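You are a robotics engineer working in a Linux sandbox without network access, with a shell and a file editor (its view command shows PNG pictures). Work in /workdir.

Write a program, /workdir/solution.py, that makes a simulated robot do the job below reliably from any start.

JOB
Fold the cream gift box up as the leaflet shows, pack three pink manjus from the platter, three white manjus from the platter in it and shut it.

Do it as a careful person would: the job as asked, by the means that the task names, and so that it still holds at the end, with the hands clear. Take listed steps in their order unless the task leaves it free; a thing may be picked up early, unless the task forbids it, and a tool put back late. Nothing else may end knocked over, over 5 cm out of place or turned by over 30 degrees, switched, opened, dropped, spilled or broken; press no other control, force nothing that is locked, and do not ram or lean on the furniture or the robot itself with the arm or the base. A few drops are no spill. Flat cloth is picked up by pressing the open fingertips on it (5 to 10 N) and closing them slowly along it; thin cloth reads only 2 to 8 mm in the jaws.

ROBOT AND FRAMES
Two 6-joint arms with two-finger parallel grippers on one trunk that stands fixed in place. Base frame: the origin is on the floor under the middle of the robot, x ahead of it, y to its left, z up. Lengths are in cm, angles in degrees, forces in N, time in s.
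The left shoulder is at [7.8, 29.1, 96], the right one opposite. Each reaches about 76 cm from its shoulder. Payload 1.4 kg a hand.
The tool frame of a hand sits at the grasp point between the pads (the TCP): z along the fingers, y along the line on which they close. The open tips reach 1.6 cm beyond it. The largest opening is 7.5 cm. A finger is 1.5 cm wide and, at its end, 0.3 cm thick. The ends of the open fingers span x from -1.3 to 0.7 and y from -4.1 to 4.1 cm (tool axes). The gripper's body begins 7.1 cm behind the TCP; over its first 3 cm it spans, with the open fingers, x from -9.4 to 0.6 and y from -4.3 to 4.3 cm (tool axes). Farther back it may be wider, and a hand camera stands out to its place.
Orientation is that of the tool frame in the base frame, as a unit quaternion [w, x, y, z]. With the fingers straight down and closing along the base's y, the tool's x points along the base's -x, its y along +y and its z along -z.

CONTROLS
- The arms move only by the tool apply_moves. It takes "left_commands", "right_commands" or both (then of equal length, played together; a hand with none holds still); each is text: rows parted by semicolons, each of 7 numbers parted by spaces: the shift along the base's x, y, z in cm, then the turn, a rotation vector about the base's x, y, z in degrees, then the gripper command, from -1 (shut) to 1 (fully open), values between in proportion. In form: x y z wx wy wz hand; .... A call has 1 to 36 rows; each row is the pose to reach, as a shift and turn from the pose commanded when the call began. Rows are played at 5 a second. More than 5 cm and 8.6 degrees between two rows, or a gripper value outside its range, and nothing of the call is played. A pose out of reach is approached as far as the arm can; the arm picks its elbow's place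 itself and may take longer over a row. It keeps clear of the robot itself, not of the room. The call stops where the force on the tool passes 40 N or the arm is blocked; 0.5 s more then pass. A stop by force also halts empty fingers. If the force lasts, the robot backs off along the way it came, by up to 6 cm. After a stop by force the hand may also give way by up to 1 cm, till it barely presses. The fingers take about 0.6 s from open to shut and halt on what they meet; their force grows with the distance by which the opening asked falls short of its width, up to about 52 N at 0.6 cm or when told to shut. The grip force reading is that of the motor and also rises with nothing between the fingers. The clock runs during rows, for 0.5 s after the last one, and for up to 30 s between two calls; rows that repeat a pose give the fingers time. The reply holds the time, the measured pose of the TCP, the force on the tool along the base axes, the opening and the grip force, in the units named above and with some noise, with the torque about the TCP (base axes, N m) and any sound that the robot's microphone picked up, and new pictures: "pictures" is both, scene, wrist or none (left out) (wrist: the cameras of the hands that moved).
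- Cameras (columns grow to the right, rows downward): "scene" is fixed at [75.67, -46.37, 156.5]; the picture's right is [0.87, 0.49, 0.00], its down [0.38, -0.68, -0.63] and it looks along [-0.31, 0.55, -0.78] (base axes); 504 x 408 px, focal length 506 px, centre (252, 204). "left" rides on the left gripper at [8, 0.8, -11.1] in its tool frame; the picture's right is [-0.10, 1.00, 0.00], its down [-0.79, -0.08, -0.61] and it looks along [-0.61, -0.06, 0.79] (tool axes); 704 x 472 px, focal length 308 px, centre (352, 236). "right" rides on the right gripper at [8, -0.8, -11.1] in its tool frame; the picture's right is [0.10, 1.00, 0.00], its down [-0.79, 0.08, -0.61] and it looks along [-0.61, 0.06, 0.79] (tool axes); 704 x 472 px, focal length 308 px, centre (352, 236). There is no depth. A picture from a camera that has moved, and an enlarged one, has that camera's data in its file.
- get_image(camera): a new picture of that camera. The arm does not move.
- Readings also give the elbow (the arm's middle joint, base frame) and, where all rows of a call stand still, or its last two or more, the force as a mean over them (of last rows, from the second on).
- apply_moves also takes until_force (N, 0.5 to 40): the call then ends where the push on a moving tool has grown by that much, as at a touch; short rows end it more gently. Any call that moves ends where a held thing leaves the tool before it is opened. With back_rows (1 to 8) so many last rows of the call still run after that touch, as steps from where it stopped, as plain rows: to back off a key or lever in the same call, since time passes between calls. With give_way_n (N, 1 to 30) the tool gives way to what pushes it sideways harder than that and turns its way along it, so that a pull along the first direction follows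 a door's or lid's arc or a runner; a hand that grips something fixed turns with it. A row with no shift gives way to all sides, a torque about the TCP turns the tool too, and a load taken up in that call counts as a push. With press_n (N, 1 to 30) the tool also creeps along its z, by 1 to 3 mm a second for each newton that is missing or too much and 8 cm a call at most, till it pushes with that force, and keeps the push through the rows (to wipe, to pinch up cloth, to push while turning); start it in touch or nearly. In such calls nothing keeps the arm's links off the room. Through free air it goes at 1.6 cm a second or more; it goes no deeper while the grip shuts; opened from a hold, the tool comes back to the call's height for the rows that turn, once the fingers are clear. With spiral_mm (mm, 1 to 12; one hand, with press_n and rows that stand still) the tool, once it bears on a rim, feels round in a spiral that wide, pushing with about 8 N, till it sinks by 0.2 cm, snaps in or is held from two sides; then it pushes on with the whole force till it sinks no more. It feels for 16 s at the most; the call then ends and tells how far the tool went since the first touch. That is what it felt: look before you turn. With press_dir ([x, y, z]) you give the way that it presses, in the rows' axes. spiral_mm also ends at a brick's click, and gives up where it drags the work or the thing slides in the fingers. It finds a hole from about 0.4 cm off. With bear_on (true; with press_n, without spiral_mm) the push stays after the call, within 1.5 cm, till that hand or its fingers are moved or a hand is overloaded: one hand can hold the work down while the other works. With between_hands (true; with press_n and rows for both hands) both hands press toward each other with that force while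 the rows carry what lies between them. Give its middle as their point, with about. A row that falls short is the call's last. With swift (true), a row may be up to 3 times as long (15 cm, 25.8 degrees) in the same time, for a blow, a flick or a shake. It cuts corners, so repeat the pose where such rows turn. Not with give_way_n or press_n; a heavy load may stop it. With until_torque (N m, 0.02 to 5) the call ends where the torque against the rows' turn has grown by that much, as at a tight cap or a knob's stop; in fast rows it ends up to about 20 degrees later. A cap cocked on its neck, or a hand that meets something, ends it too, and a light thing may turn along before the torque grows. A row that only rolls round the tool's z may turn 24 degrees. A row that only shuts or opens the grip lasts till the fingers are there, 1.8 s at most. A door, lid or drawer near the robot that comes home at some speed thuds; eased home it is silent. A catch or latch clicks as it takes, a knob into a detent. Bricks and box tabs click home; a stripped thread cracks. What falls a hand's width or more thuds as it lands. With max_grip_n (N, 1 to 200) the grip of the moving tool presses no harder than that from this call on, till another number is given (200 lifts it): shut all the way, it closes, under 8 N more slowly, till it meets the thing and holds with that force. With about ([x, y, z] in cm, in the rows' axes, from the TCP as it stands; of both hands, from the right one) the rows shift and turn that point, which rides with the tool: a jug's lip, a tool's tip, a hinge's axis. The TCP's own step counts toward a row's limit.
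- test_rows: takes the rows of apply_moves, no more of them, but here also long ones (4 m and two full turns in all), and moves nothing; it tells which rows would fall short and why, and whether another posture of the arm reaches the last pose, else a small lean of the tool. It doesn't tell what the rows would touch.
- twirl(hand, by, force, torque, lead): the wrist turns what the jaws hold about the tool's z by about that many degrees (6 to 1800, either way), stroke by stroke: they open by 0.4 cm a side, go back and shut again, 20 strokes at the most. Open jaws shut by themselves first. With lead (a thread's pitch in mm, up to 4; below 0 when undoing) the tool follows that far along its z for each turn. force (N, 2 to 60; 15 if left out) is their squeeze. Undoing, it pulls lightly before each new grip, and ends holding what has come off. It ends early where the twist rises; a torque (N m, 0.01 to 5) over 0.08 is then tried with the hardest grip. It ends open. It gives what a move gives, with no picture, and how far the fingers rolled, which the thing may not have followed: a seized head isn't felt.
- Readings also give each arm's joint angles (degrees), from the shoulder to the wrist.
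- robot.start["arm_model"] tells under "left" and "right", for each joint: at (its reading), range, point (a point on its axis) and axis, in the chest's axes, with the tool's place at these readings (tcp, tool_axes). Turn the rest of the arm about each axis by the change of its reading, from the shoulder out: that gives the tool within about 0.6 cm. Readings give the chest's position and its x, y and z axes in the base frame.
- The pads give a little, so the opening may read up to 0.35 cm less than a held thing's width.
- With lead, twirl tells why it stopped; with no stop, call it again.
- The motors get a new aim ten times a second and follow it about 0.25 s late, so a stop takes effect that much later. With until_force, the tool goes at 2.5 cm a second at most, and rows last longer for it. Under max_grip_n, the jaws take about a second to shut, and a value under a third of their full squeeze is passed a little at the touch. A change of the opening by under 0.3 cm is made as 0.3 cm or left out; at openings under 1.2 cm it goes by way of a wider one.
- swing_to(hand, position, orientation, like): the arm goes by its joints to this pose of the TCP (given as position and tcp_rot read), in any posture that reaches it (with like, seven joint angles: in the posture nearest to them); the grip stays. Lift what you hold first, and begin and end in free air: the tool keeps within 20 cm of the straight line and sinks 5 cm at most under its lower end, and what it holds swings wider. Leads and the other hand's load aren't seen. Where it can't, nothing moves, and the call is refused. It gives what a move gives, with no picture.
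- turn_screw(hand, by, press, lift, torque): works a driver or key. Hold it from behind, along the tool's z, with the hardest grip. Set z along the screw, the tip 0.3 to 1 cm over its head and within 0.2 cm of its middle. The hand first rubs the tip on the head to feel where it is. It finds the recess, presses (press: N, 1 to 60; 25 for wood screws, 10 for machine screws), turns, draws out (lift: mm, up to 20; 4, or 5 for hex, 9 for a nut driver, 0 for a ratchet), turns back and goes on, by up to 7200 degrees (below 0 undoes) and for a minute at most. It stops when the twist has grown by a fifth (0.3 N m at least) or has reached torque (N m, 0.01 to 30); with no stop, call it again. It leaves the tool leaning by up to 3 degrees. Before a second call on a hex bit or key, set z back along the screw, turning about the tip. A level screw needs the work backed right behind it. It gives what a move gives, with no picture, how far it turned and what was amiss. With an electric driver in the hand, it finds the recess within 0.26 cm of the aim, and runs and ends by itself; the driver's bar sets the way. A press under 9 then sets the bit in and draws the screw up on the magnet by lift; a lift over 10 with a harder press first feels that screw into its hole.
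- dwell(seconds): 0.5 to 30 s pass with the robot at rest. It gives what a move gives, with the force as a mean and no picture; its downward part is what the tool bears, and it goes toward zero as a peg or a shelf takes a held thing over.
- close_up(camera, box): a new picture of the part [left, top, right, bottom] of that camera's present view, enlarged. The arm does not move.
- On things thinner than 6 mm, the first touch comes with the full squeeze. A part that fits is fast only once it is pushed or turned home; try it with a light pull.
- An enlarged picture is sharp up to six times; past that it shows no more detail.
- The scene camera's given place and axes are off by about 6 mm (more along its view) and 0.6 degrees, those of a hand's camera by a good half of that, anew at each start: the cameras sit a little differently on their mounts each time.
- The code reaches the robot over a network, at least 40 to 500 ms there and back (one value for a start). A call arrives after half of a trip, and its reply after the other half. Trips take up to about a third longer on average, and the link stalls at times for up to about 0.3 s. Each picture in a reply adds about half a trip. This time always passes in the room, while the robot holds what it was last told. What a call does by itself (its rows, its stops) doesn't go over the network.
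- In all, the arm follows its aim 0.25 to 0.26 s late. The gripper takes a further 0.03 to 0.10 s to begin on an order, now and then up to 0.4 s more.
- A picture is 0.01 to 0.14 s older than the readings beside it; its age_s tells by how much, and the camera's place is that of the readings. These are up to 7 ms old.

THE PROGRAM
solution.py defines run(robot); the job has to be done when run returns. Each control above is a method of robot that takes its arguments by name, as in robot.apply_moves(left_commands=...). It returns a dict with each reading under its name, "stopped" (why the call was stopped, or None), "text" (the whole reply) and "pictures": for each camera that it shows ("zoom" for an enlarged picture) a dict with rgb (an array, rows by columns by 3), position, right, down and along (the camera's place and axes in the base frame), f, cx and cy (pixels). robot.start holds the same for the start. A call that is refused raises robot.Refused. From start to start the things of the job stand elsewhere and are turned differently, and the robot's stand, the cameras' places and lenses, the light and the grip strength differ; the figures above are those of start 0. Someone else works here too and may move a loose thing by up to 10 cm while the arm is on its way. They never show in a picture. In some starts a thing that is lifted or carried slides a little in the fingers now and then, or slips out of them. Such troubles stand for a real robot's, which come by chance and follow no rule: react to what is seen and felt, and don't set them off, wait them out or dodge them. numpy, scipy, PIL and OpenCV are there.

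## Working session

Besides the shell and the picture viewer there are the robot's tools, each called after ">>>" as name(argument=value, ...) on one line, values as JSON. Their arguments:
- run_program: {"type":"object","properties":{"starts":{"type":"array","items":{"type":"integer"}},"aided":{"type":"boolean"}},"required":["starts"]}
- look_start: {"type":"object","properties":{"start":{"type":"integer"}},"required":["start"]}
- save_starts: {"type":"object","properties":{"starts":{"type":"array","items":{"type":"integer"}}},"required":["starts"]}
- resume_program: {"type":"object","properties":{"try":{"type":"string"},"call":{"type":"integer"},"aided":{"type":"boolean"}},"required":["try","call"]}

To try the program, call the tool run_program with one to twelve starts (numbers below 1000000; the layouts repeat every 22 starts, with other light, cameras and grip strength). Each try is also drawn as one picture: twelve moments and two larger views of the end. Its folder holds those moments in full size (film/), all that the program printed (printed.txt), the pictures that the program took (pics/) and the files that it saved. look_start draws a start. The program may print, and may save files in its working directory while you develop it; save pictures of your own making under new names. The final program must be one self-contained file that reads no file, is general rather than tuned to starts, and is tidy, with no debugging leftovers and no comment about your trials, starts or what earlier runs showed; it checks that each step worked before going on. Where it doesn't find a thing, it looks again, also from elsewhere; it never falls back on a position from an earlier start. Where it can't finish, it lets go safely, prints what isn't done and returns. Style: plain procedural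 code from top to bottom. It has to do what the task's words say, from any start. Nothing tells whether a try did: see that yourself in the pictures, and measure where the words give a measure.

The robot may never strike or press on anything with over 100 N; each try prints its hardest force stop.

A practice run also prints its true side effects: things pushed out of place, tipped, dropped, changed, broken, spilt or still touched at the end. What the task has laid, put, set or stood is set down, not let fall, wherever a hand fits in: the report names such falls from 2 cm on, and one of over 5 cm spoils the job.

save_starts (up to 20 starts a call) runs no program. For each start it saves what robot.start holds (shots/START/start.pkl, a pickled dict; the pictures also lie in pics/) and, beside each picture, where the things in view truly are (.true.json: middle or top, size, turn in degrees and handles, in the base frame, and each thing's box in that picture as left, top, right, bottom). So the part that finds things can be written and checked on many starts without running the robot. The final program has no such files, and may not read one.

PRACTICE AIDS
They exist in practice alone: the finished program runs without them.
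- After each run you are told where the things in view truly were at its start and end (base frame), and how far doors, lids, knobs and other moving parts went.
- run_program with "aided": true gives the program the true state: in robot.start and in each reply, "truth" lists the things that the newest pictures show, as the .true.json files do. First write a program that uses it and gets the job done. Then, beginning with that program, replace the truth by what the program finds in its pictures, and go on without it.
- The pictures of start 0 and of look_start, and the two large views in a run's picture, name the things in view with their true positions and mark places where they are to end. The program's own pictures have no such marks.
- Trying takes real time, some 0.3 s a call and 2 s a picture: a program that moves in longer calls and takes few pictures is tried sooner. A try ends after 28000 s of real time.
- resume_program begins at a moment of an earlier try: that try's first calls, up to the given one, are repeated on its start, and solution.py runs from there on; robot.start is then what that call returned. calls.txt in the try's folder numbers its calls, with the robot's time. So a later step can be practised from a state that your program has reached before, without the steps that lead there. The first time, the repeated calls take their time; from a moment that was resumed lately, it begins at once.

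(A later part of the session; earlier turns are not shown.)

```bash
cd /workdir; cat src/6_pack.py; cat dev/hooks.py dev/watch.py; cat lg.sh
```

```text
# ---------------------------------------------------------------- packing
GRIP_POINT = np.array([-0.25, 0.0, -0.9])
SLOTS = {'pink': [(0, -3.0), (-6.0, -3.0), (6.0, -3.0)], 'white': [(0, 3.2), (-6.0, 3.2), (6.0, 3.2)]}
CARRY_HEIGHT = TABLE + 7.8


def grips(h, centre, gap, touch):
    """Ways to stand over a manju with level jaws, each a path from the carrying height down to it."""
    options = []
    for bearing, pitch in product(range(-90, 91, 15), (-15, 0, 10, 20, 27, 34, 40, 45, 49, 52)):
        ahead = turn(bearing * UP) @ radial(h, centre)
        R = turn(-pitch * cross(UP, ahead)) @ frame(-UP, -ahead)
        p = centre + 0.2 * UP - R @ GRIP_POINT
        path = [way(p + rise * UP, R, gap) for rise in (CARRY_HEIGHT - centre[2], 3, 1.5, 0)]
        options.append((abs(bearing) / 150 + abs(pitch) / 80, h, path, touch))
    return ranked(options, enough=0.8)


def pitch_of(way_in):
    return np.degrees(np.arcsin(-way_in['path'][0]['R'][2, 0]))


def free_places(colour):
    """Places on the floor of the box for a manju, with the cost of each."""
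    inside = [m['at'] for m in S['manjus'] if in_box(m['at'])]
    places = []
    for row in SLOTS:
        for i, (x, y) in enumerate(SLOTS[row]):
            shifts = sorted(product(np.arange(-1, 1.1, 0.5), repeat=2), key=lambda d: np.hypot(*d))
            spots = [W(x + dx, y + dy, 1.7) for dx, dy in shifts if abs(x + dx) < 6.6 and -3.6 < y + dy < 3.8]
            spots = [p for p in spots if all(np.linalg.norm(p - q) > 5.2 for q in inside)]
            if spots:
                places.append((3 * (row != colour) + 0.5 * (i > 0), spots[0]))
    return sorted(places, key=lambda o: o[0])[:3]


def transfer(manju):
    """Take a manju gently, carry it low over the wall and set it down in the box."""
    S['manjus'] = [m for m in S['manjus'] if m is not manju]
    try:
        plans = []
        for h in HANDS:
            picks = grips(h, manju['at'], 5.9 if in_box(manju['at']) else 7.0, ('table', 'platter'))
            for cost, place in free_places(manju['colour']) if picks else ():
                for a, b in product(picks, grips(h, place, 5.7, ('table',))):
                    tilt = abs(pitch_of(a) - pitch_of(b))
                    plans.append((cost + a['cost'] + b['cost'] - 3 * (a['room'] + b['room']) + tilt / 12 + 9 * (tilt > 25),
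                                  tilt, a, b, place))
    finally:
        S['manjus'].append(manju)
    if not plans:
        raise Trouble('the manju is out of reach')
    _, tilt, a, b, place = min(plans, key=lambda o: o[0])
    debug('pack', a, b)  #D
    h, down, over = a['hand'], a['path'], b['path']
    travel(h, down[0]['p'], down[0]['R'], down[0]['gap'])
    move(speed=1.5, hold=1, **{h: down[1]})
    shift = (sight_manju(h, manju) - manju['at']) * [1, 1, 0]
    if np.linalg.norm(shift) > 1.3:
        raise Trouble('the manju has been moved')
    down = [dict(w, p=w['p'] + shift) for w in down]
    move(speed=1.0, hold=1, **{h: down[1:3]})
    settle(h)
    move(speed=0.7, hold=1, **{h: way(aim(h)[0] + down[3]['p'] - down[2]['p'])}); show('down', [h])  #S
    move(hold=8, options=dict(max_grip_n=3.5), **{h: way(gap=0.0)}); show('grip', [h])  #S
    if not 3.4 < S['reply'][h + '_finger_gap'] < 5.2:
        move(speed=1.5, **{h: [way(gap=down[0]['gap']), way(), way(), down[0]]})
        raise Trouble('the manju is not in the jaws')
    low = down[3]['p'][2] - pose(h)[0][2]
    lower = [dict(w, p=w['p'] + (1.6 * np.sin(np.radians(tilt)) - low) * UP, gap=0.0) for w in over]
    move(speed=1.5, spin=5, **{h: [dict(down[0], gap=0.0), lower[0]]})
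    confirm_box()
    move(speed=1.0, hold=1, **{h: lower[1:3]})
    settle(h)
    move(speed=0.5, hold=1, **{h: way(aim(h)[0] - 1.4 * UP)}); show('set', [h])  #S
    held = S['reply'][h + '_finger_gap'] > 3.4
    move(speed=1.0, **{h: [way(gap=5.7), way(), way(), way(aim(h)[0] + 1.5 * UP), over[1], over[0]]})
    if not held:
        raise Trouble('the manju has slipped out')
    manju.update(at=place, packed=True)
    try: sight_manju(h, manju)  #D
    except Trouble: pass  #D
    park(h)


def pack(colour):
    def left():
        return sorted((m for m in S['manjus'] if m['colour'] == colour and not m['packed']),
                      key=lambda m: (not in_box(m['at']), (m['at'] @ BEARING)[1]))

    def step():
        manju = left()[S['attempt'] // 2 % len(left())]
        slots = [W(x, y, 1.7) for row in SLOTS.values() for x, y in row]
        if not manju['seen']:
            park(*HANDS, aside=1.0)
        elif np.linalg.norm(slots - manju['at'], axis=1).min() < 0.9:
            manju['packed'] = True
        else:
            transfer(manju)

    for count in (2, 1, 0):
        bring(20, 32)
        persist('pack a %s manju' % colour, lambda: len(left()) <= count, step, (), tries=6)


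# ---------------------------------------------------------------- shutting

def tucking(x, R):
    """Waypoints of a fingertip that bends the flap in and goes down with it behind the front wall."""
    flap, path = angle('lf'), []
    for lid, bend in ((64, flap - 30), (64, flap), (64, (flap + 112) / 2), (64, 112), (70, 112), (75, 108)):
        p, P = on_panel('lf', x, 30.0, bw=90, l=lid, lf=bend)
        p = p - 0.25 * P[:, 2]
        path.append(way(p, R, 0.0, 0.07 * max(0, bend - flap) * unit(W(x, 7.65, 5.3) - p)))
    return path + [way(W(x, -10.5, 7.5), R, 0.0, np.zeros(3))]


def tuckers(h):
    """Ways for a hand to pin the front wall while the lid comes over, and then to tuck the flap."""
    options = []
    for x, pitch, slant, flip in product((0, 1.5, 3), (0.85, 1.1), (-0.3, 0, 0.3), (-1, 1)):
        R = leaning((slant, pitch, -1), (flip, 0, 0))
        seat = finger(R, UP, W(x, -6.7, 5.3), 1.8, -9 * UP)
        path = [way(seat['p'] + V(0, y, z), R, 1.8, np.zeros(3)) for y, z in ((-2.5, 2.5), (-0.1, 0.8))] + [seat]
        path.append(dict(path[1], p=path[1]['p'] + V(0, -1, 0.4)))
        path += [way(W(x, y, z), R, 0.0, np.zeros(3)) for y, z in ((-10.3, 6.3), (-10.8, 10))]
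        options.append((abs(x) / 5 + abs(slant) * 2 + 1.1 - pitch, h, path + tucking(x, R), ('fw', 'wt', 'iw', 'rfe', 'lfe')))
    return options


def astride(x, pitch, flip, lid, force):
    """A waypoint with one open finger behind the back wall and the other on the lid."""
    slope = np.radians(90 - lid)
    R = leaning((pitch, -np.tan(slope + np.arcsin(1.5 * np.cos(slope) / 7.6)), -1), (flip, 0, 0))
    return finger(R, V(0, 1, 0), W(x, 7.85, 4.0), 7.4, force * V(0, -np.sin(slope), -np.cos(slope)), bw=90, l=lid)


def lid_swings():
    """Ways for the left hand to swing the lid over and to end astride its crease."""
    back, lid = angle('bw'), min(angle('l'), 47)
    states = [dict(bw=a, l=b) for a, b in np.linspace((back, lid), (90, lid + 8), 2 + int(max(0, 90 - back)) // 10)]
    states += [dict(bw=90, l=a) for a in np.linspace(lid + 8, 56, 2 + int(48 - lid) // 10)[1:]]
    depths = [0.5, 2.5, 3, 9.8] if lid < 20 else [7, 7, 7, 9.8]
    options = []
    for x, pitch, lean, flip in product((0, 1.5, 3), (0, 0.2, 0.4, 0.6, 0.8), (0.15, 0.3, 0.5), (-1, 1)):
        path = []
        for state in states:
            total = state['bw'] + state['l']
            edge, P = on_panel('l', x, 27.25, **state)
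            fingers = pitch * np.interp(total, [60, 150], [1, 0.6]), -np.interp(total, [30, 80, 146], [lean, 0.55, 0.7]), -1
            R = leaning(fingers, (flip, 0, 0))
            p = touching(R, edge, P[:, 2], P[:, 1], np.interp(total, [20, 70, 115, 146], depths))
            path.append(finger(R, V(0, -1, 0), p, np.interp(total, [100, 146], [0, 7.4]), 1.3 * P[:, 2], **state))
        shutting = [astride(x, 0.6 * pitch, flip, l, force) for l, force in ((64, 1.5), (70, 2), (77, 5), (90, 10))]
        behind = dict(shutting[0], p=shutting[0]['p'] + V(0, 1.6, -0.6), push=-1.5 * UP)
        before = dict(path[0], p=path[0]['p'] + V(0, 2.5, 0), push=np.zeros(3))
        path = [dict(before, p=before['p'] + 3 * UP), before] + path + [behind] + shutting
        options.append((abs(x) / 10 + pitch + 2 * (0.5 - lean), 'left', path, ('l', 'lf', 'bw')))
    return options


def shut_lid():
    def offset(a, b):
        return abs((a['path'][-1]['p'] - b['path'][-1]['p']) @ V(1, 0, 0))

    def backing(w, tuck):
        return dict(w, push=w['push'] - 0.6 * tuck['push'] * [1, 1, 0])

    a, b = choose_pair(lid_swings(), tuckers, 'shut the lid', offset)
    h, path, k, pin = a['hand'], a['path'], b['hand'], b['path']
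    travel(k, pin[0]['p'], pin[0]['R'], pin[0]['gap'], confirm_box)
    move(speed=0.7, hold=1, **{k: pin[1:3]}); show('seat', [k])  #S
    travel(h, path[0]['p'], path[0]['R'], path[0]['gap'])
    move(speed=1.0, **{h: path[1:3]})
    for w in path[3:-3]:
        move(speed=0.7, hold=1, **{h: w})
        if miss(h) @ unit(w['push']) > 1.3:
            raise Trouble('the lid sticks')
    show('lid', [h])  #D
    move(speed=0.7, **{k: pin[3:6]})
    place_box((W(0, -miss(h) @ V(0, 1, 0), 0), S['box'][1]))
    tuck = tucking((pin[2]['p'] - W(0, 0, 0)) @ V(1, 0, 0), pin[2]['R'])
    move(speed=0.5, **{k: tuck[:2]})
    move(speed=0.4, hold=1, **{k: tuck[2:4], h: [backing(path[-4], w) for w in tuck[2:4]]}); show('tuck')  #S
    move(speed=0.3, hold=1, **{k: tuck[4:6], h: [backing(w, t) for w, t in zip(path[-3:], tuck[4:6])]}); show('in')  #S
    move(speed=0.4, hold=1, **{k: way(push=np.zeros(3)), h: path[-2]})
    move(speed=0.7, **{k: tuck[6]})
    S['angle'].update(bw=90, l=80, lf=95)
    park(k)
    box, S['angle'], _ = glance(S['box'], ('l', 'lf'))
    place_box(box)
    inside = (on_panel('lf', 0, 31.35)[0] - W(0, -7.2, 0)) @ V(0, 1, 0) > 0
    if inside:
        move(speed=0.5, hold=1, **{h: path[-1]})
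        move(hold=2, **{h: way(push=-14 * UP)}); show('press', [h])  #S
        call('dwell', seconds=8)
        S['angle'].update(l=90, lf=88)
        move(speed=0.5, **{h: [way(push=np.zeros(3)), way(aim(h)[0] + V(0, 0.5, 4))]})
    else:
        move(speed=0.7, **{h: [dict(w, push=np.zeros(3)) for w in path[-3:-10:-1]] + [way(path[-9]['p'] + V(0, 9, 2))]})
        S['angle'].update(bw=50, l=40, lf=70)
    park(h)
    call('dwell', seconds=5)


def is_shut():
    return angle('bw') > 82 and angle('l') > 83 and angle('lf') > 78 and min(angle('rlw'), angle('llw')) > 80


# ---------------------------------------------------------------- the job

def run(robot):
    steps = [('find the things and calibrate the arms', survey),
             ('fold the tray', fold_tray),
             ('fold the back wall, the wings and the flap', fold_lid),
             ('pack the pink manjus', lambda: pack('pink')),
             ('pack the white manjus', lambda: pack('white')),
             ('shut the box', lambda: persist('shut the lid', is_shut, shut_lid, ('bw', 'l', 'lf'), tries=4))]
    begin(robot)
    steps = resumed(robot, steps)  #D
    for i, (_, step) in enumerate(steps):
        try:
            step()
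        except Trouble as trouble:
            withdraw()
            print('Stopped: %s. Not done: %s.' % (trouble, '; '.join(what for what, _ in steps[i:])))
            return
    print('The box is folded, packed and shut.')

# ======== dev helpers
import pickle, os, glob, time
from collections import Counter
np.set_printoptions(precision=2, suppress=True, linewidth=200)
D={'n':0,'T':{},'M':[],'shown':{}}
DRY=globals().get('DRY',False)
_call=call
def note(r):
    t=r.get('truth')
    if t:
        for x in t:
            if 'manju' in x['name']: continue
            k=x['name'].replace('cream gift box','').strip() or 'box'
            if 'now' in x: k=''.join(w[0] for w in k.split())
            D['T'][k]=dict(x,n=D['n'])
        D['M']=[x for x in t if 'manju' in x['name']]
def call(name,**k):
    r=_call(name,**k); D['n']+=1; note(r)
    if name not in ('close_up','get_image'):
        for l in r['text'].split('\n'):
            if l and not l.startswith(('clock','left_','right_','chest','left joints allow','right joints allow','stops so far')): print('   #',D['n'],l[:200])
    return r
def dump(tag,extra=None):
    if not DRY: pickle.dump(({a:b for a,b in S.items() if a not in('robot','reply')},D,{a:b for a,b in S['reply'].items() if a not in('pictures','truth')},extra),open('%s_%d.pkl'%(tag,D['n']),'wb'))
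def resumed(robot,steps):
    if not RESUME: note(robot.start); return steps[:globals().get('LAST',9)]
    run,n,first=RESUME
    a,b,r,_=pickle.load(open(glob.glob('/workdir/runs/%s/'%run)[0]+'state_%d.pkl'%n,'rb')); S.update(a); D.update(b); D['shown']={}
    if DRY: S['reply']=r
    return first if isinstance(first,list) else steps[first:]
def tbox():
    b=D['T']['box']; return np.array([b['centre'][0],b['centre'][1],72.0]),turn([0,0,b['yaw']])
def angles():
    return ' '.join(f"{k}={v['now']:.0f}" for k,v in D['T'].items() if 'now' in v and v['n']==D['n'] and abs(v['now']-D['shown'].get(k,0))>0.9 and not D['shown'].update({k:v['now']}))
def show(tag='',hands=HANDS):
    if DRY: return
    r=S['reply']; o,B=S['box']; s=f"[{D['n']}] {tag}"
    for h in hands:
        p,R=pose(h); a,Ra=aim(h)
        s+=f" {h[0].upper()} {(B.T@(p-o)).round(1)} e{(B.T@(p-a)).round(1)} F{(B.T@r[h+'_contact_force']).round(0)} g{r[h+'_finger_gap']:.1f}"
    b=D['T'].get('box')
    print(re.sub(' +',' ',s).replace('[ ','['),angles(),(f"box{(B.T@(np.array(b['centre'])-o)).round(1)[:2]}{b['yaw']-rotvec(B)[2]:.0f}" if b and b['n']==D['n'] else ''))
def debug(what,*os):
    o,B=S['box']
    print(re.sub(' +',' ',' > '+what+' '+' '.join(f"{a['hand'][0]} c{a['cost']:.1f} {a['why'][1]}{a['why'][0]:.1f} p{(B.T@(a['path'][0]['p']-o)).round(0)} z{(B.T@a['path'][0]['R'][:,2]).round(1)[:2]}" for a in os)).replace('[ ','['))
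_ranked=ranked
def ranked(options, enough=1.5, keep=200):
    out=_ranked(options, enough, keep)
    if not out and DRY and globals().get('WHYALL'):
        c=Counter(); best={}
        for cost,h,path,touch in options[:600]:
            WHY[0]=(0,'reach'); r,_=rate(h,path,touch); k=h[0]+':'+WHY[0][1]; c[k]+=1; best[k]=max(best.get(k,-99),r)
        print('   why',len(out),'of',len(options),*[f'{k} n{n} {best[k]:.1f};' for k,n in c.most_common(6)])
    return out
import builtins
def print(*a,**k):
    if DRY or str(a[0]).startswith(('Stopped','The box is')): builtins.print(*a,**k)
    if not DRY:
        with open('log.txt','a') as f: builtins.print(*a,**k,file=f)

# ======== logs against the truth, and checkpoints
def small(view): return {k:v for k,v in view.items() if k not in('tone','picture')}
def seen(kind,view,creases,res,guess):
    box,a,q=res; n=D['n']; b=D['T'].get('box'); o=box[0]@BEARING; s=''
    if b and b['n']==n:
        e=np.array(b['centre'])-box[0]; D.setdefault('e0',e); s=f"e{(e-D['e0'])[:2].round(1)} {b['yaw']-rotvec(box[1])[2]:.0f}"
    tr={k:v['now'] for k,v in D['T'].items() if 'now' in v and v['n']==n}
    if kind=='look' or q<0.65:
        print(re.sub(' +',' ',f" = [{n}] {kind} u{o[0]:.1f} v{o[1]:.1f} {rotvec(box[1])[2]:.0f} q{q:.2f} {s}"),*[f"{k}{a.get(k,0):.0f}"+(f"/{tr[k]:.0f}" if k in tr and abs(tr[k]-a.get(k,0))>2.5 else '') for k in PANELS if k in creases or abs(a.get(k,0)-S['angle'].get(k,0))>2.5 or abs(tr.get(k,a.get(k,0))-a.get(k,0))>4])
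    pickle.dump(dict(kind=kind,view=small(view),creases=creases,prior=dict(S['angle']),guess=guess,res=res,truth=tr,tbox=b if b and b['n']==n else None),open('v_%d.pkl'%n,'wb'))
def seen_food(view,found,h=None):
    e0=D.get('e0',np.zeros(3))*[1,1,0]; M=D['M']
    err=[min([np.linalg.norm(x['centre']-e0-m['at']) for x in M if m['colour'] in x['name']]+[9]) for m in found]
    if h or len(found)<sum(not m['packed'] for m in S['manjus']) or max(err+[0])>0.5 or not S['manjus']: print('   food',D['n'],h or '',np.round(err,1),np.round([m['score'] for m in found]))
    if h or S['angle'].get('bw',0)>10 or not S['manjus']: pickle.dump(dict(view=small(view),M=M,e0=e0,h=h,S={k:S[k] for k in('box','things','manjus','angle')}),open('f_%d.pkl'%D['n'],'wb'))
def checkpoint(): dump('state'); print('   @',D['n'])
if DRY:
    def look(*c): pass
    def confirm_box(): pass
    def glance(box,c): return box,S['angle'],1
    def sight_manju(h,m): return m['at']
    def survey():
        S['box']=tbox(); S['manjus']=[dict(colour=x['name'].split()[0],at=np.array(x['centre']),seen=True,packed=False) for x in D['M']]
        c=np.mean([m['at'] for m in S['manjus']],0); S['things']['platter']=(np.array([c[0],c[1],72.4]),BEARING,PLATTER)
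        pic=S['robot'].start['pictures']['scene']; globals()['scene_view']=lambda: view_of(pic,*given(pic)); find_bounds()
        print('front',S['front'],'true',(c@BEARING)[1]-24,'back',S['back'])
        park(*HANDS)
        for h in HANDS:
            n=0
            for st in STANCES:
                for w in over_blank(h,*st) if n<5 else (): travel(h,w['p'],w['R'],7.5); n+=1
            print('views',h,n); park(h)
#!/bin/bash
# lg.sh RUNPREFIX [grep -v pattern]
for r in /workdir/runs/$1*; do echo "== $(basename $r) $(tail -1 $r/calls.txt | cut -c1-20)"; grep -v "${2:-^ >\|   @}" $r/log.txt | cut -c1-${W:-170}; done
```

```bash
cd /workdir; cat src/4_see.py | sed -n 1,330p
```

```text
# ---------------------------------------------------------------- pictures

def project(view, points):
    d = (points - view['eye']) @ view['axes']
    return view['f'] * d[..., :2] / np.maximum(d[..., 2:], 1) + view['centre']


def given(picture):
    """The camera's axes and place as the robot tells them."""
    axes = np.c_[picture['right'], picture['down'], picture['along']]
    return Rotation.from_matrix(axes).as_matrix(), np.array(picture['position'], float)


def view_of(picture, axes, eye):
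    """A picture with its camera, the tones of its red and blue, and a mask of what the robot leaves free."""
    rgb = picture['rgb']
    tone = cv2.GaussianBlur(np.log(rgb[..., ::2] + np.float32(20)), (0, 0), 0.8)
    return dict(rgb=rgb, tone=tone, free=np.ones(rgb.shape[:2], np.uint8), axes=axes, eye=eye,
                size=np.array(rgb.shape[1::-1]), f=picture['f'], centre=np.array([picture['cx'], picture['cy']]) - 0.5)


def scale_at(view, point):
    """Pixels to a cm."""
    return view['f'] / np.maximum((point - view['eye']) @ view['axes'][:, 2], 1)


def scene_view(points=None, margin=3.0):
    """A new view of the scene camera, enlarged round the points if there are any."""
    if points is None:
        picture = call('get_image', camera='scene')['pictures']['scene']
    else:
        size, pixels = S['scene']['size'], project(S['scene'], points)
        low, high = np.clip([pixels.min(0), pixels.max(0)], 0, size)
        half = size * np.clip(np.max(((high - low) / 2 + margin * scale_at(S['scene'], points[0])) / size), 0.14, 0.5)
        middle = np.clip((low + high) / 2, half, size - half)
        picture = call('close_up', camera='scene', box=[int(v) for v in (*(middle - half), *(middle + half))])['pictures']['zoom']
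    return masked(view_of(picture, S['scene']['axes'], S['scene']['eye']))


def masked(view):
    """Leave out of a view what the crossbar and the arms may hide."""
    free = np.ones_like(view['free'])
    corners = project(view, BAR[0] + (BAR[1] + 0.7) * list(product((-1, 1), repeat=3)))
    cv2.fillConvexPoly(free, cv2.convexHull(corners.astype(np.int32)), 0)
    for h in HANDS:
        shoulder, elbow = true_chain(h, joints(h))[2][1:3]
        centres = np.r_[balls(h, joints(h), S['reply'][h + '_finger_gap']), np.linspace(shoulder, elbow, 6)]
        for centre, radius in zip(centres, np.r_[RADII, [4.5] * 6]):
            if (centre - view['eye']) @ view['axes'][:, 2] > 10:
                x, y = project(view, centre)
                cv2.circle(free, (int(x), int(y)), int((1.1 * radius + 0.7) * scale_at(view, centre)), 0, -1)
    return dict(view, free=free)


def sample(view, layer, points):
    """A layer of the view at the pixels that show the points; zero outside the picture."""
    pixels = project(view, points).astype(np.float32)
    return cv2.remap(view[layer], pixels.reshape(-1, pixels.shape[-2], 2), None, cv2.INTER_NEAREST).astype(float)


def hand_view(h):
    """A new view of a hand's camera, without its dark fingers."""
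    picture = call('get_image', camera=h)['pictures'][h]
    view = view_of(picture, *camera_pose(h, joints(h)))
    dark = cv2.morphologyEx((view['rgb'].max(2) < 95).astype(np.uint8), cv2.MORPH_OPEN, np.ones((9, 9)))
    return dict(view, free=1 - cv2.dilate(dark, np.ones((7, 7))), picture=picture, joints=joints(h))


# ---------------------------------------------------------------- matching outlines

def edge_maps(view, reach):
    """For eight directions: how much more of an edge runs within reach of each pixel than round about."""
    gx, gy = (cv2.Sobel(view['tone'], -1, *order) / 8 for order in ((1, 0), (0, 1)))
    disc = cv2.getStructuringElement(cv2.MORPH_ELLIPSE, (2 * int(0.7 * reach) + 1,) * 2)
    maps = []
    for c, s in turn(np.outer(np.arange(8) * 22.5, UP))[:, :2, 0].tolist():
        clear = np.maximum(((c * gx + s * gy) ** 2 - 4 * (c * gy - s * gx) ** 2).sum(-1), 0)
        clear = cv2.GaussianBlur(clear / (clear + 0.03 ** 2) * view['free'], (0, 0), 0.8)
        near = cv2.GaussianBlur(cv2.dilate(clear, disc), (0, 0), 0.5 * reach)
        maps.append((near - 0.15 - 0.7 * cv2.blur(near, (int(20 + 6 * reach),) * 2)) * view['free'])
    return np.pad(maps, ((0, 0), (1, 1), (1, 1)))


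def support(view, maps, points, steps, shifts=np.zeros((1, 3))):
    """The length of an outline, in cm, that the picture bears out less what it denies, for each shift of it."""
    run = project(view, points + steps) - project(view, points)
    direction = np.round(np.arctan2(run[:, 0], -run[:, 1]) * 8 / np.pi).astype(int) % 8
    pixels = np.clip(project(view, points + shifts[:, None]) + 1.5, 0, np.array(maps.shape[:0:-1]) - 1).astype(int)
    return maps[direction, pixels[..., 1], pixels[..., 0]] @ (np.hypot(*run.T) / scale_at(view, points))


def grid(span, step):
    marks = step * np.arange(-round(span / step), round(span / step) + 1)
    return np.array([(x, y, 0) for x in marks for y in marks])


def locate(view, outline, place, span, swing, step):
    """The place and axes, within span and swing of those given, at which an outline fits the picture best."""
    maps, shifts, found = edge_maps(view, max(1.5, step * scale_at(view, place[0]))), grid(span, step), []
    for yaw in 4 * step * np.arange(-round(swing / 4 / step), round(swing / 4 / step) + 1):
        axes = turn(yaw * UP) @ place[1]
        scores = support(view, maps, *outline((place[0], axes)), shifts)
        found.append((scores.max(), (place[0] + shifts[scores.argmax()], axes)))
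    return max(found, key=lambda o: o[0])[1]


def refine(view, drawn, spread, ranges):
    """Fit unknowns to the nearest edges; returns them, and the share of the outline in sight that fits.

    drawn(x) gives pixels on the outline, pixels a step further along it, whether the picture has to darken
    to the right of it, and whether it is in sight."""
    x = np.zeros(len(spread))
    for reach in ranges:
        pixels, ahead, darkens, shown = drawn(x)
        shown = shown & np.all((pixels > 2) & (pixels < view['size'] - 3), 1)
        shown[shown] = view['free'][tuple(pixels[shown].astype(int).T[::-1])]
        if shown.sum() < 8:
            return x, 0.0
        pixels, run = pixels[shown], (ahead - pixels)[shown]
        normal, offsets = unit(run[:, ::-1] * [-1, 1] + 1e-9), np.arange(-reach - 1, reach + 1.1, 0.5)
        line = (pixels[:, None] + offsets[:, None] * normal[:, None]).astype(np.float32)
        tone = cv2.remap(view['tone'], line, None, cv2.INTER_LINEAR, borderMode=cv2.BORDER_REPLICATE)
        fall = tone[:, :-2] - tone[:, 2:]
        slope = np.where(darkens[shown, None], fall @ [0.4, 1.0], np.hypot(fall[..., 0], fall[..., 1]))
        slope = slope * cv2.remap(view['free'], line, None, cv2.INTER_NEAREST)[:, 1:-1]
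        before, here, after = slope[:, :-2], slope[:, 1:-1], slope[:, 2:]
        peaks = here * (here > before) * (here >= after) * (here > 0.025)
        rank = peaks / (peaks + 0.1) * np.exp(-0.5 * (offsets[2:-2] / reach) ** 2)
        pick = np.arange(len(pixels)), rank.argmax(1)
        error = offsets[2:-2][pick[1]] + 0.25 * (after - before)[pick] / np.maximum(2 * here - before - after, 1e-6)[pick]
        error = np.where(rank[pick] > 0, error, 99)
        J = np.stack([dot(drawn(x + 0.02 * d)[0][shown] - pixels, normal) / 0.02 for d in np.diag(spread)], 1)
        noise, change = max(0.5, reach / 4), np.zeros(len(x))
        for _ in range(6):
            weight = rank[pick] / (1 + ((error - J @ change) / noise) ** 2) / (3 * noise) ** 2
            change = np.linalg.solve(J.T @ (weight[:, None] * J) + np.eye(len(x)), J.T @ (weight * error) - x / spread)
        x = x + change * spread
    return x, np.mean(np.abs(error - J @ change) < 1.2)


def shifted(place, x):
    return place[0] + [x[0], x[1], 0], turn(x[2] * UP) @ place[1]


def along_outline(corners, step=0.6):
    """Points spread along a polygon's sides, and the steps between them, anticlockwise."""
    corners = np.array(corners, float)
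    if cv2.contourArea(corners.astype(np.float32), oriented=True) < 0:
        corners = corners[::-1]
    for a, b in zip(corners, np.roll(corners, -1, 0)):
        count = int(round(np.linalg.norm(b - a) / step))
        for i in range(count):
            yield np.r_[a + (b - a) * (i + 0.5) / count, 0], np.r_[(b - a) / count, 0]


# ---------------------------------------------------------------- seeing the box

@lru_cache(maxsize=None)
def card():
    """The blank as a raster of panel numbers, and points on the outline of both faces of each panel."""
    y, x = np.mgrid[-20:33:0.05, -17:17:0.05]
    sheet, rows = np.full(x.shape, 255, np.uint8), []
    for i, (*_, corners) in enumerate(PANELS.values()):
        cv2.fillPoly(sheet, [np.round((np.array(corners) + [17, 20]) * 20).astype(np.int32)], i)
    outlines = [(i, 1, v[3]) for i, v in enumerate(PANELS.values())] + [(0, -1, SLOT), (0, -1, mirror(SLOT))]
    for (i, sense, corners), face in product(outlines, (1, -1)):
        for point, step in along_outline(corners):
            outward = sense * unit(cross(step, UP))
            beyond = panel_at(sheet, point + 0.08 * outward)
            crease = max(i, beyond) if beyond != 255 and sense > 0 else 0
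            rows.append((i, face, point + 0.15 * (1 + face) * UP, face * sense * step, outward, crease))
    return (sheet, *map(np.array, zip(*rows)))


def panel_at(sheet, points):
    cells = np.clip((points[..., :2] + [17.025, 20.025]) * 20, 0, np.array(sheet.shape[::-1]) - 1).astype(int)
    return sheet[cells[..., 1], cells[..., 0]]


def box_edges(view, box, angles, without=()):
    """Points and steps on the card's edges; which of them border on a dark cut face, and which are in sight."""
    sheet, owner, face, flat, steps, outward, crease = card()
    R, t = map(np.array, zip(*panel_poses(angles).values()))
    eye = apply(R.swapaxes(1, 2), (view['eye'] - box[0]) @ box[1] - t)
    points, sight = apply(R[owner], flat) + t[owner], unit(eye[owner] - flat)
    there = np.array([name not in without for name in PANELS])
    bent = np.array([abs(angles.get(name, 0)) > 35 and name not in without for name in PANELS])
    facing, cut = sight[:, 2] * face > 0, (0.3 * dot(sight, outward) * scale_at(view, box[0]) > 1.0) & (crease == 0)
    shown = there[owner] & np.where(crease > 0, facing & (face < 0) & bent[crease], facing | cut)
    for i in np.flatnonzero(there & ((t[:, 2] != 0) | (R[:, 2, 2] < 1))):
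        local = (points[shown] - t[i]) @ R[i]
        f = (0.15 - local[:, 2:]) / (eye[i, 2] - local[:, 2:] + 1e-9)
        hit = panel_at(sheet, local + f * (eye[i] - local)) == i
        shown[shown] = ~(hit & (f[:, 0] > 0.003) & (f[:, 0] < 1) & (owner[shown] != i))
    lying = (points[:, 2] < 0.5) & (crease == 0) & (owner > 0)
    return box[0] + points @ box[1].T, apply((box[1] @ R)[owner], steps), cut | lying, shown


def box_outline(view, box, angles, without=()):
    """The edges in sight, each counted once."""
    points, steps, _, shown = box_edges(view, box, angles, without)
    return points[shown], steps[shown]


def draw(view, points, steps, darkens, shown):
    return project(view, points), project(view, points + steps), darkens, shown


def family(names):
    """The panels named and all that hang on them."""
    found = set(names)
    for name, (parent, *_) in PANELS.items():
        if parent in found:
            found.add(name)
    return found


def bent(angles, name, value):
    """The angles with one crease changed; the two creases of the wall top count as one."""
    if name != 'wt':
        return {**angles, name: value}
    top = np.interp(value, [-20, 0, 70, 150, 180], [-10, 0, 66, 66, 80])
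    return {**angles, 'wt': top, 'iw': value - top}


def find_creases(view, maps, box, angles, names, trust):
    """Try the whole swing of each crease named, from the base outward, keeping the likeliest few."""
    best, names = [(0.0, angles)], [name for name in PANELS if name in names and name != 'iw']
    for i, name in enumerate(names):
        step, last = (1.5 if name in ('fw', 'bw', 'l') else 3), (186 if name == 'wt' else 150 if name[-1] == 'e' else 120)
        values, found = np.arange(-15 if name[-1] == 'e' else -3, last, step), []
        expected = angles.get(name, 0) + (name == 'wt') * angles.get('iw', 0)
        doubts = trust * np.interp(np.abs(values - expected), [3, 12, 40, 180], [0, 0.5, 1, 1.3])
        for doubt, so_far in best:
            trials = [bent(so_far, name, value) for value in values]
            scores = np.array([support(view, maps, *box_outline(view, box, trial, family(names[i + 1:])))[0] for trial in trials])
            scores = np.r_[-999, scores - doubts - doubt, -999]
            peaks = np.flatnonzero((scores[1:-1] > scores[:-2]) & (scores[1:-1] >= scores[2:]))
            found += [(scores[k + 1], doubt + doubts[k], trials[k]) for k in peaks]
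        best = [o[1:] for o in sorted(found, key=lambda o: -o[0])[:3]]
    return best[0][1]


def fit_box(view, box, angles, loose):
    """The box's place and the angles of the loose creases, fitted closely, and how well they fit."""
    def state(x):
        return shifted(box, x), {**angles, **{name: angles.get(name, 0) + v for name, v in zip(loose, x[3:])}}

    spread = np.r_[0.5, 0.5, 2, [4.0] * len(loose)]
    x, fit = refine(view, lambda x: draw(view, *box_edges(view, *state(x))), spread, (5, 3, 2, 2))
    return (*state(x), fit)


def read_box(view, box, creases):
    """What a view shows of the box, when the given creases have been worked on."""
    angles, moved = S['angle'], family(creases)
    box = locate(view, lambda place: box_outline(view, place, angles, moved), box, 2.5, 7, 0.25)
    maps = edge_maps(view, 0.2 * scale_at(view, box[0]))
    angles = find_creases(view, maps, box, angles, creases, 1.0)
    loose = [name for name in PANELS if name in creases or abs(angles.get(name, 0)) > 3]
    for name in loose:
        angles = find_creases(view, maps, box, angles, [name], 1.0 if name in creases else 4.0)
    return fit_box(view, box, angles, loose)


def corners_of(box, angles=None):
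    """All corners of the card, were the box at the given place."""
    poses = panel_poses(S['angle'] if angles is None else angles)
    corners = np.concatenate([np.c_[PANELS[k][3], np.zeros(len(PANELS[k][3]))] @ R.T + t for k, (R, t) in poses.items()])
    return box[0] + corners @ box[1].T


def glance(box, creases):
    """Read the box from a view that has room for it also with the given creases flat."""
    view = scene_view(np.r_[corners_of(box), corners_of(box, {**S['angle'], **dict.fromkeys(creases, 0)})])
    seen('look', view, creases, read_box(view, box, creases), box)  #D
    return read_box(view, box, creases)


def look(*creases):
    """Find the box and the angles of its creases anew: where it should be, else round about; and then the food."""
    found = []
    for attempt, enough in enumerate((0.7, 0.6, 0.55, 0.45)):
        if attempt > 1:
            park(*HANDS, aside=attempt - 2.0)
        box = S['box']
        if attempt:
            view = scene_view()
            box = locate(view, lambda place: [v[::2] for v in box_outline(view, place, S['angle'], family(creases))],
                         box, 8 + 6 * attempt, 60, 0.7)
        found.append(glance(box, creases))
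        box, angles, fit = max(found, key=lambda o: o[2])
        if fit > enough:
            place_box(box)
            S['angle'] = angles
            look_at_food()
            checkpoint()  #D
            return
    raise Trouble('the box is not to be seen')


def place_box(box):
    """Note the box's new place; what is packed goes with it."""
    for manju in S['manjus']:
        if in_box(manju['at']):
            manju['at'] = box[0] + box[1] @ S['box'][1].T @ (manju['at'] - S['box'][0])
    S['box'] = box


def confirm_box():
    """Make sure, shortly before touching it, that the box is still where it was seen."""
    view = scene_view(corners_of(S['box']))
    outline = box_outline(view, S['box'], S['angle'])
    box, _, fit = fit_box(view, S['box'], S['angle'], [])
    seen('confirm', view, (), (box, S['angle'], fit), S['box'])  #D
    if sample(view, 'free', outline[0]).sum() > 60 and (fit < 0.45 or np.abs(corners_of(box) - corners_of(S['box'])).max() > 0.7):
        raise Trouble('the box has been moved')


# ---------------------------------------------------------------- seeing the platter and the manjus
PLATTER = np.array([6.9, 10.9, 0.4])
MANJU = np.array([(1.9, -1.4), (2.1, -1.1), (2.24, -0.75), (2.3, -0.35), (2.28, 0), (2.17, 0.35), (1.95, 0.7),
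                  (1.6, 1.0), (1.15, 1.23), (0.6, 1.37), (0, 1.4)])


def in_box(point):
    x, y, z = (point - S['box'][0]) @ S['box'][1]
    return abs(x) < 10 and abs(y) < 7.5 and z < 5
```

```bash
cd /workdir; cat src/4_see.py | sed -n 331,620p
```

```text
def pinkness(rgb):
    return (rgb[..., 0] + rgb[..., 2] - 2 * rgb[..., 1]) / (rgb.sum(-1) + 30)


def platter_edges(view, place, grown=(0, 0)):
    """The platter's outline: its foot on the camera's side and its top on the others."""
    points, steps = map(np.array, zip(*along_outline(PLATTER[:2] * [(1, 1), (-1, 1), (-1, -1), (1, -1)])))
    points, steps = points * (1 + np.r_[grown, 0] / PLATTER) @ place[1].T, steps @ place[1].T
    far = dot(cross(steps, UP), view['eye'] - place[0] - points) < 0
    return place[0] + points + np.outer(far, 2 * PLATTER[2] * UP), -steps


def find_platter(view, place, span, swing):
    place = locate(view, lambda place: platter_edges(view, place), place, span, swing, 0.5)
    every = np.ones(len(platter_edges(view, place)[0]), bool)
    x, fit = refine(view, lambda x: draw(view, *platter_edges(view, shifted(place, x), x[3:]), every, every),
                    np.array([0.5, 0.5, 2, 0.3, 0.3]), (8, 5, 3, 2))
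    if fit > 0.5:
        centre, axes = shifted(place, x)
        S['things']['platter'] = centre + PLATTER[2] * UP, axes, PLATTER + np.r_[x[3:], 0]
    return fit > 0.5


def manju_edges(view, centre):
    """The outline of a manju as the camera sees it."""
    axes = frame(centre - view['eye'], view['axes'][:, 0])
    around = turn(np.outer(np.arange(0, 360, 9), UP))[..., 0] @ axes.T
    level = np.hypot(around[:, 0], around[:, 1]) + 1e-6
    radius, height = MANJU[np.argmax(np.c_[level, around[:, 2]] @ MANJU.T, 1)].T
    return centre + around * [1, 1, 0] * (radius / level)[:, None] + np.outer(height, UP), 0.35 * cross(around, axes[:, 2])


def resting(view, point):
    """Where on the line of sight through a point a manju's middle is when it lies on what is there."""
    def at(height):
        return point + (view['eye'] - point) * (TABLE + height + 1.4 - point[2]) / (view['eye'] - point)[2]

    centre, axes, half = S['things']['platter']
    if np.all(np.abs((at(0.8) - centre) @ axes)[:2] < half[:2] + 0.5):
        return at(0.8)
    return at(0.3 if panel_at(card()[0], (at(0.3) - S['box'][0]) @ S['box'][1]) != 255 else 0)


def find_manjus(view, centre, span):
    """The manjus that a view shows round a point, the clearest first."""
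    maps, found = edge_maps(view, max(1.5, 0.2 * scale_at(view, centre))), []
    tile = min(span, 4)
    shifts = grid(tile, 0.2)
    middles = centre + grid(2 * tile * np.ceil((span - tile) / tile / 2), 2 * tile)
    scores = np.concatenate([support(view, maps, *manju_edges(view, middle), shifts) for middle in middles])
    places = (middles[:, None] + shifts).reshape(-1, 3)
    while scores.max() > 4.0:
        place, score = places[scores.argmax()], scores.max()
        scores = scores * (np.linalg.norm(places - place, axis=1) > 3)
        top = sample(view, 'rgb', place + 0.3 * UP + grid(0.9, 0.3))[0]
        colour, upper = np.median(top, 0), manju_edges(view, place)[0][:, 2] > place[2] - 0.9
        pink = pinkness(colour) > 0.035
        if colour[2] > (0.55 if pink else 0.7) * colour[0] > 55 and top[:, 1].std() < 0.15 * colour[1]:
            x, fit = refine(view, lambda x: draw(view, *manju_edges(view, place + [*x, 0]), upper & False, upper),
                            np.array([0.5, 0.5]), (5, 3, 2))
            found.append(dict(colour='pink' if pink else 'white', at=resting(view, place + [*x, 0])))
            found[-1].update(score=score, rgb=colour, fit=fit)  #D
    return found


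def match_manjus(found):
    """Give each manju that isn't packed the nearest one seen of its colour."""
    taken = [m['at'] for m in S['manjus'] if m['packed'] or m['seen']]
    pairs = [(np.linalg.norm(m['at'] - f['at']), m, f) for m in S['manjus'] for f in found if m['colour'] == f['colour']]
    for _, manju, sighting in sorted(pairs, key=lambda o: o[0]):
        if not (manju['packed'] or manju['seen']) and all(np.linalg.norm(sighting['at'] - p) > 3.5 for p in taken):
            manju.update(at=sighting['at'], seen=True)
            taken.append(manju['at'])
    return all(m['packed'] or m['seen'] for m in S['manjus'])


def look_at_food():
    """Find the platter and the manjus that aren't packed: first on it, then in the box, then round about."""
    for manju in S['manjus']:
        manju['seen'] = False
    for span in (1, 13):
        centre, axes, _ = S['things']['platter']
        view = scene_view(centre + grid(10 + span, 10 + span), 0)
        if find_platter(view, (centre - PLATTER[2] * UP, axes), span + 1, 3 * span):
            break
    centre = S['things']['platter'][0] + 1.8 * UP
    found = find_manjus(view, centre, 12)
    seen_food(view, found)  #D
    if not match_manjus(found):
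        around = sorted(centre + grid(20, 20), key=lambda p: np.linalg.norm(p - S['box'][0]))
        for centre in [W(0, 0, 1.7)] + [p for p in around if (p @ BEARING)[1] < S['back'] - 10]:
            view = scene_view(centre + grid(11, 11), 0)
            found = find_manjus(view, centre, 12)
            seen_food(view, found)  #D
            if match_manjus(found):
                break


def sight_manju(h, manju):
    """Where the camera of a hand that stands over a manju sees it."""
    view = hand_view(h)
    view['free'][:] = 1
    found = find_manjus(view, manju['at'], 2.0)
    seen_food(view, found, h)  #D
    if not found or found[0]['colour'] != manju['colour']:
        raise Trouble('the manju is not where it was')
    return found[0]['at']


# ---------------------------------------------------------------- finding the things and calibrating
FINGERTIPS = np.array([[0.58, -3.96, 1.58], [0.58, 3.96, 1.58]])
STANCES = [(10, 0, 0, 0), (30, 20, 45, -4), (45, 0, 0, 3), (30, -20, -45, 0), (20, 10, -10, 5),
           (38, -10, 20, -3), (15, -15, 30, 2), (25, 15, -30, -2)]


def fit_camera(view, box, doubt=1.0, tries=1):
    """The view with its camera so placed that it shows the flat blank at the given place; and how well it fits."""
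    def moved(x):
        return dict(view, axes=turn((first + x)[:3]) @ view['axes'], eye=view['eye'] + (first + x)[3:])

    edges, spread, found = box_edges(view, box, {}), np.repeat([doubt, doubt ** 0.5], 3), []
    ranges = [reach for reach in (45, 30, 30, 20, 20, 12, 12, 8, 5, 3, 2, 2) if reach < 12 * doubt]
    for attempt in range(tries):
        first = S['dice'].normal(size=6) * spread * 0.7 * (attempt > 0)
        x, fit = refine(view, lambda x: draw(moved(x), *edges), spread, ranges)
        found.append((moved(x), fit))
        if fit > 0.9:
            break
    return max(found, key=lambda o: o[1])


def over_blank(h, pitch, side, roll, shift):
    """A free pose from which the hand's camera looks at the blank."""
    options = []
    for back, across in product(range(-12, 29, 4), (-6, 0, 6)):
        target = W(shift + across, -2, 0) - back * radial(h, W(0, 0, 0))
        R = tool(h, target, pitch, side, roll)
        sight, camera = R @ [-0.35, 0, 0.93], R @ [8, 0, -12.7]
        p = target + sight * (10 + camera[2]) / sight[2] - camera
        options.append((np.hypot(back, across) / 10, h, [way(p, R, 7.5)], ()))
    return [o['path'][0] for o in ranked(options, enough=3.0) if o['room'] > 2][:1]


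def note_mount(h, picture):
    """Add to what is known of where the camera is meant to sit on the hand."""
    axes, eye = given(picture)
    T, O = chain(h, np.array(S['reply'][h + '_joint angles'])[JOINTS])[:2]
    S['mounts'][h].append(np.r_[rotvec(O.T @ axes), (eye - T) @ O])
    mean = np.mean(S['mounts'][h], 0)
    S['mount'][h] = turn(mean[:3]), mean[3:]


def views_of_blank(h):
    """Pictures of the flat blank from several postures, each with its camera's true place in the box frame."""
    views, (o, B) = [], S['box']
    for stance in STANCES:
        for w in over_blank(h, *stance) if len(views) < 5 else ():
            travel(h, w['p'], w['R'], 7.5)
            move(hold=1, **{h: way()})
            view = hand_view(h)
            note_mount(h, view.pop('picture'))
            view, fit = fit_camera(view, S['box'], 4.0, tries=12)
            D.setdefault('cal', []).append(dict(view, tone=0, box=(o, B), fit=fit))  #D
            if fit > 0.8:
                views.append(dict(view, axes=B.T @ view['axes'], eye=(view['eye'] - o) @ B))
    park(h)
    return views


def fingertip_pixel(red, guess):
    x0, y0 = int(guess[0]) - 25, int(guess[1]) - 25
    patch = cv2.GaussianBlur(red.astype(np.float32), (0, 0), 0.7)[y0:y0 + 60, x0:x0 + 50]
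    low, high = np.percentile(patch[45:], 15), np.median(patch[:8])
    dark = np.clip((high - patch) / (high - low), 0, 1)
    labels = cv2.connectedComponents(cv2.morphologyEx((dark > 0.5).astype(np.uint8), cv2.MORPH_OPEN, np.ones((3, 3))))[1]
    ys, xs = np.nonzero(labels == np.bincount(labels[-1], labels[-1] > 0).argmax())
    top = ys.min()
    column = xs[ys <= top + 2].mean()
    profile = map_coordinates(dark, [np.arange(top - 3, top + 3), np.full(6, column)], order=1)
    return np.array([x0 + column, y0 + top + 2.5 - np.clip(profile / max(profile[-1], 0.1), 0, 1).sum()])


def calibrate(views):
    """Fit both arms' errors and the blank's place to the hands' views; returns the place and the typical misfit."""
    def tips(h, cal):
        R, t = S['mount'][h]
        return project(dict(views[h][0], axes=turn(cal[21:24]) @ R, eye=t + cal[24:27]), FINGERTIPS)

    def unknowns(x):
        return shifted(S['box'], x[:3]), dict(zip(HANDS, CAL_MEAN + x[3:].reshape(2, -1) * CAL_SPREAD))

    def errors(x):
        (o, B), cal = unknowns(x)
        found = [x]
        for h in HANDS:
            found.append((tips(h, cal[h]) - fingers[h]).ravel() / 0.5)
            for view in views[h]:
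                axes, eye = camera_pose(h, view['joints'], cal[h])
                found.append(rotvec(axes @ (B @ view['axes']).T) / 0.15)
                found.append((eye + 22 * axes[:, 2] - o - B @ (view['eye'] + 22 * view['axes'][:, 2])) / 0.05)
        return np.concatenate(found)

    reds = {h: np.max([view['rgb'][..., 0] for view in views[h]], 0) for h in HANDS}
    fingers = {h: np.array([fingertip_pixel(reds[h], guess) for guess in tips(h, CAL_MEAN)]) for h in HANDS}
    fit = least_squares(errors, np.zeros(3 + 2 * len(CAL_MEAN)), loss='soft_l1', f_scale=2.5, max_nfev=20)
    box, S['cal'] = unknowns(fit.x)
    return box, np.sqrt(np.mean(fit.fun[len(fit.x):] ** 2))


def find_blank(aside):
    """The flat blank's place by the scene camera, and an enlarged view of it."""
    park(*HANDS, aside=aside)
    view = scene_view()
    box = locate(view, lambda place: [v[::3] for v in box_outline(view, place, {})],
                 (np.array([42.0, 10.0, TABLE]), BEARING), 28, 90, 0.7)
    view = scene_view(corners_of(box))
    box = read_box(view, box, ())[0]
    if fit_camera(view, box)[1] < 0.6:
        raise Trouble('the blank is not to be seen')
    return box, view


def find_food():
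    """Find the platter, beginning at what is pink, and the manjus on it."""
    view, points = scene_view(), np.array([50, 0, TABLE + 2.5]) + grid(45, 0.7)
    rgb = sample(view, 'rgb', points)[0]
    pink = points[(pinkness(rgb) > 0.06) & (rgb[:, 2] > 0.95 * rgb[:, 1]) & (rgb[:, 0] > 120)]
    if not len(pink) or not find_platter(view, (np.median(pink, 0) - 2.5 * UP, BEARING), 12, 90):
        raise Trouble('the platter is not to be seen')
    centre = S['things']['platter'][0] + 1.8 * UP
    view = scene_view(centre + grid(11, 11), 0)
    found = find_manjus(view, centre, 12)
    seen_food(view, found)  #D
    S['manjus'] = []
    for colour in ('pink', 'white'):
        S['manjus'] += [dict(m, seen=True, packed=False) for m in found if m['colour'] == colour][:3]
    if len(S['manjus']) < 6:
        raise Trouble('the manjus are not all to be seen')


def find_bounds():
    """Note how far the box may go: back to the leaflet that leans behind the blank, and forward to the table's edge."""
    u, v, _ = (corners_of(S['box']) @ BEARING).T
    S['back'] = v.max()
    axes = BEARING @ turn([-15, 0, 0])
    S['things']['leaflet'] = BEARING @ [u.mean(), v.max() + 1.5, TABLE] + 20 * axes[:, 1], axes, np.array([40, 20, 32.0])
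    view, ahead = scene_view(), v.min() - np.arange(1, 20, 0.5)
    strips = np.array([[(x, y, TABLE) for x in u.mean() + np.arange(40)] for y in ahead]) @ BEARING.T
    change = np.abs(sample(view, 'tone', strips[2:]) - sample(view, 'tone', strips[:-2])).max(-1)
    edge = np.flatnonzero(np.median(change, 1) > 0.15)
    S['front'] = ahead[edge[0] + 1] if len(edge) else v.min()


def survey():
    """Find the things, and measure the errors of the arms and the cameras on the flat blank."""
    pictures = S['robot'].start['pictures']
    camera = view_of(pictures['scene'], *given(pictures['scene']))
    S['mounts'] = {h: [] for h in HANDS}
    for h in HANDS:
        note_mount(h, pictures[h])
    for attempt in range(4):
        S['scene'] = {key: camera[key] for key in ('axes', 'eye', 'size', 'f', 'centre')}
        try:
            S['box'] = find_blank(attempt % 2)[0]
            find_food()
            find_bounds()
            views = {h: views_of_blank(h) for h in HANDS}
            (o, B), view = find_blank(attempt % 2)
            if np.abs(corners_of((o, B)) - corners_of(S['box'])).max() > 0.8 or min(map(len, views.values())) < 4:
                raise Trouble('the hands have too few good views of the blank')
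            S['box'], misfit = calibrate(views)
            spin = S['box'][1] @ B.T
            view = dict(view, axes=spin @ view['axes'], eye=S['box'][0] + spin @ (view['eye'] - o))
            view, fit = fit_camera(view, S['box'])
            print('   calibrated', round(misfit, 2), round(fit, 2), np.round([v['fit'] for v in D['cal']], 2)); dump('cal', D.pop('cal'))  #D
            if misfit < 2 and fit > 0.6:
                S['scene'].update(axes=view['axes'], eye=view['eye'])
                find_food()
                find_bounds()
                look()  #D
                return
        except Trouble as trouble:
            print('Looking round: %s' % trouble)
            withdraw()
    raise Trouble('the things could not be found and measured')
```

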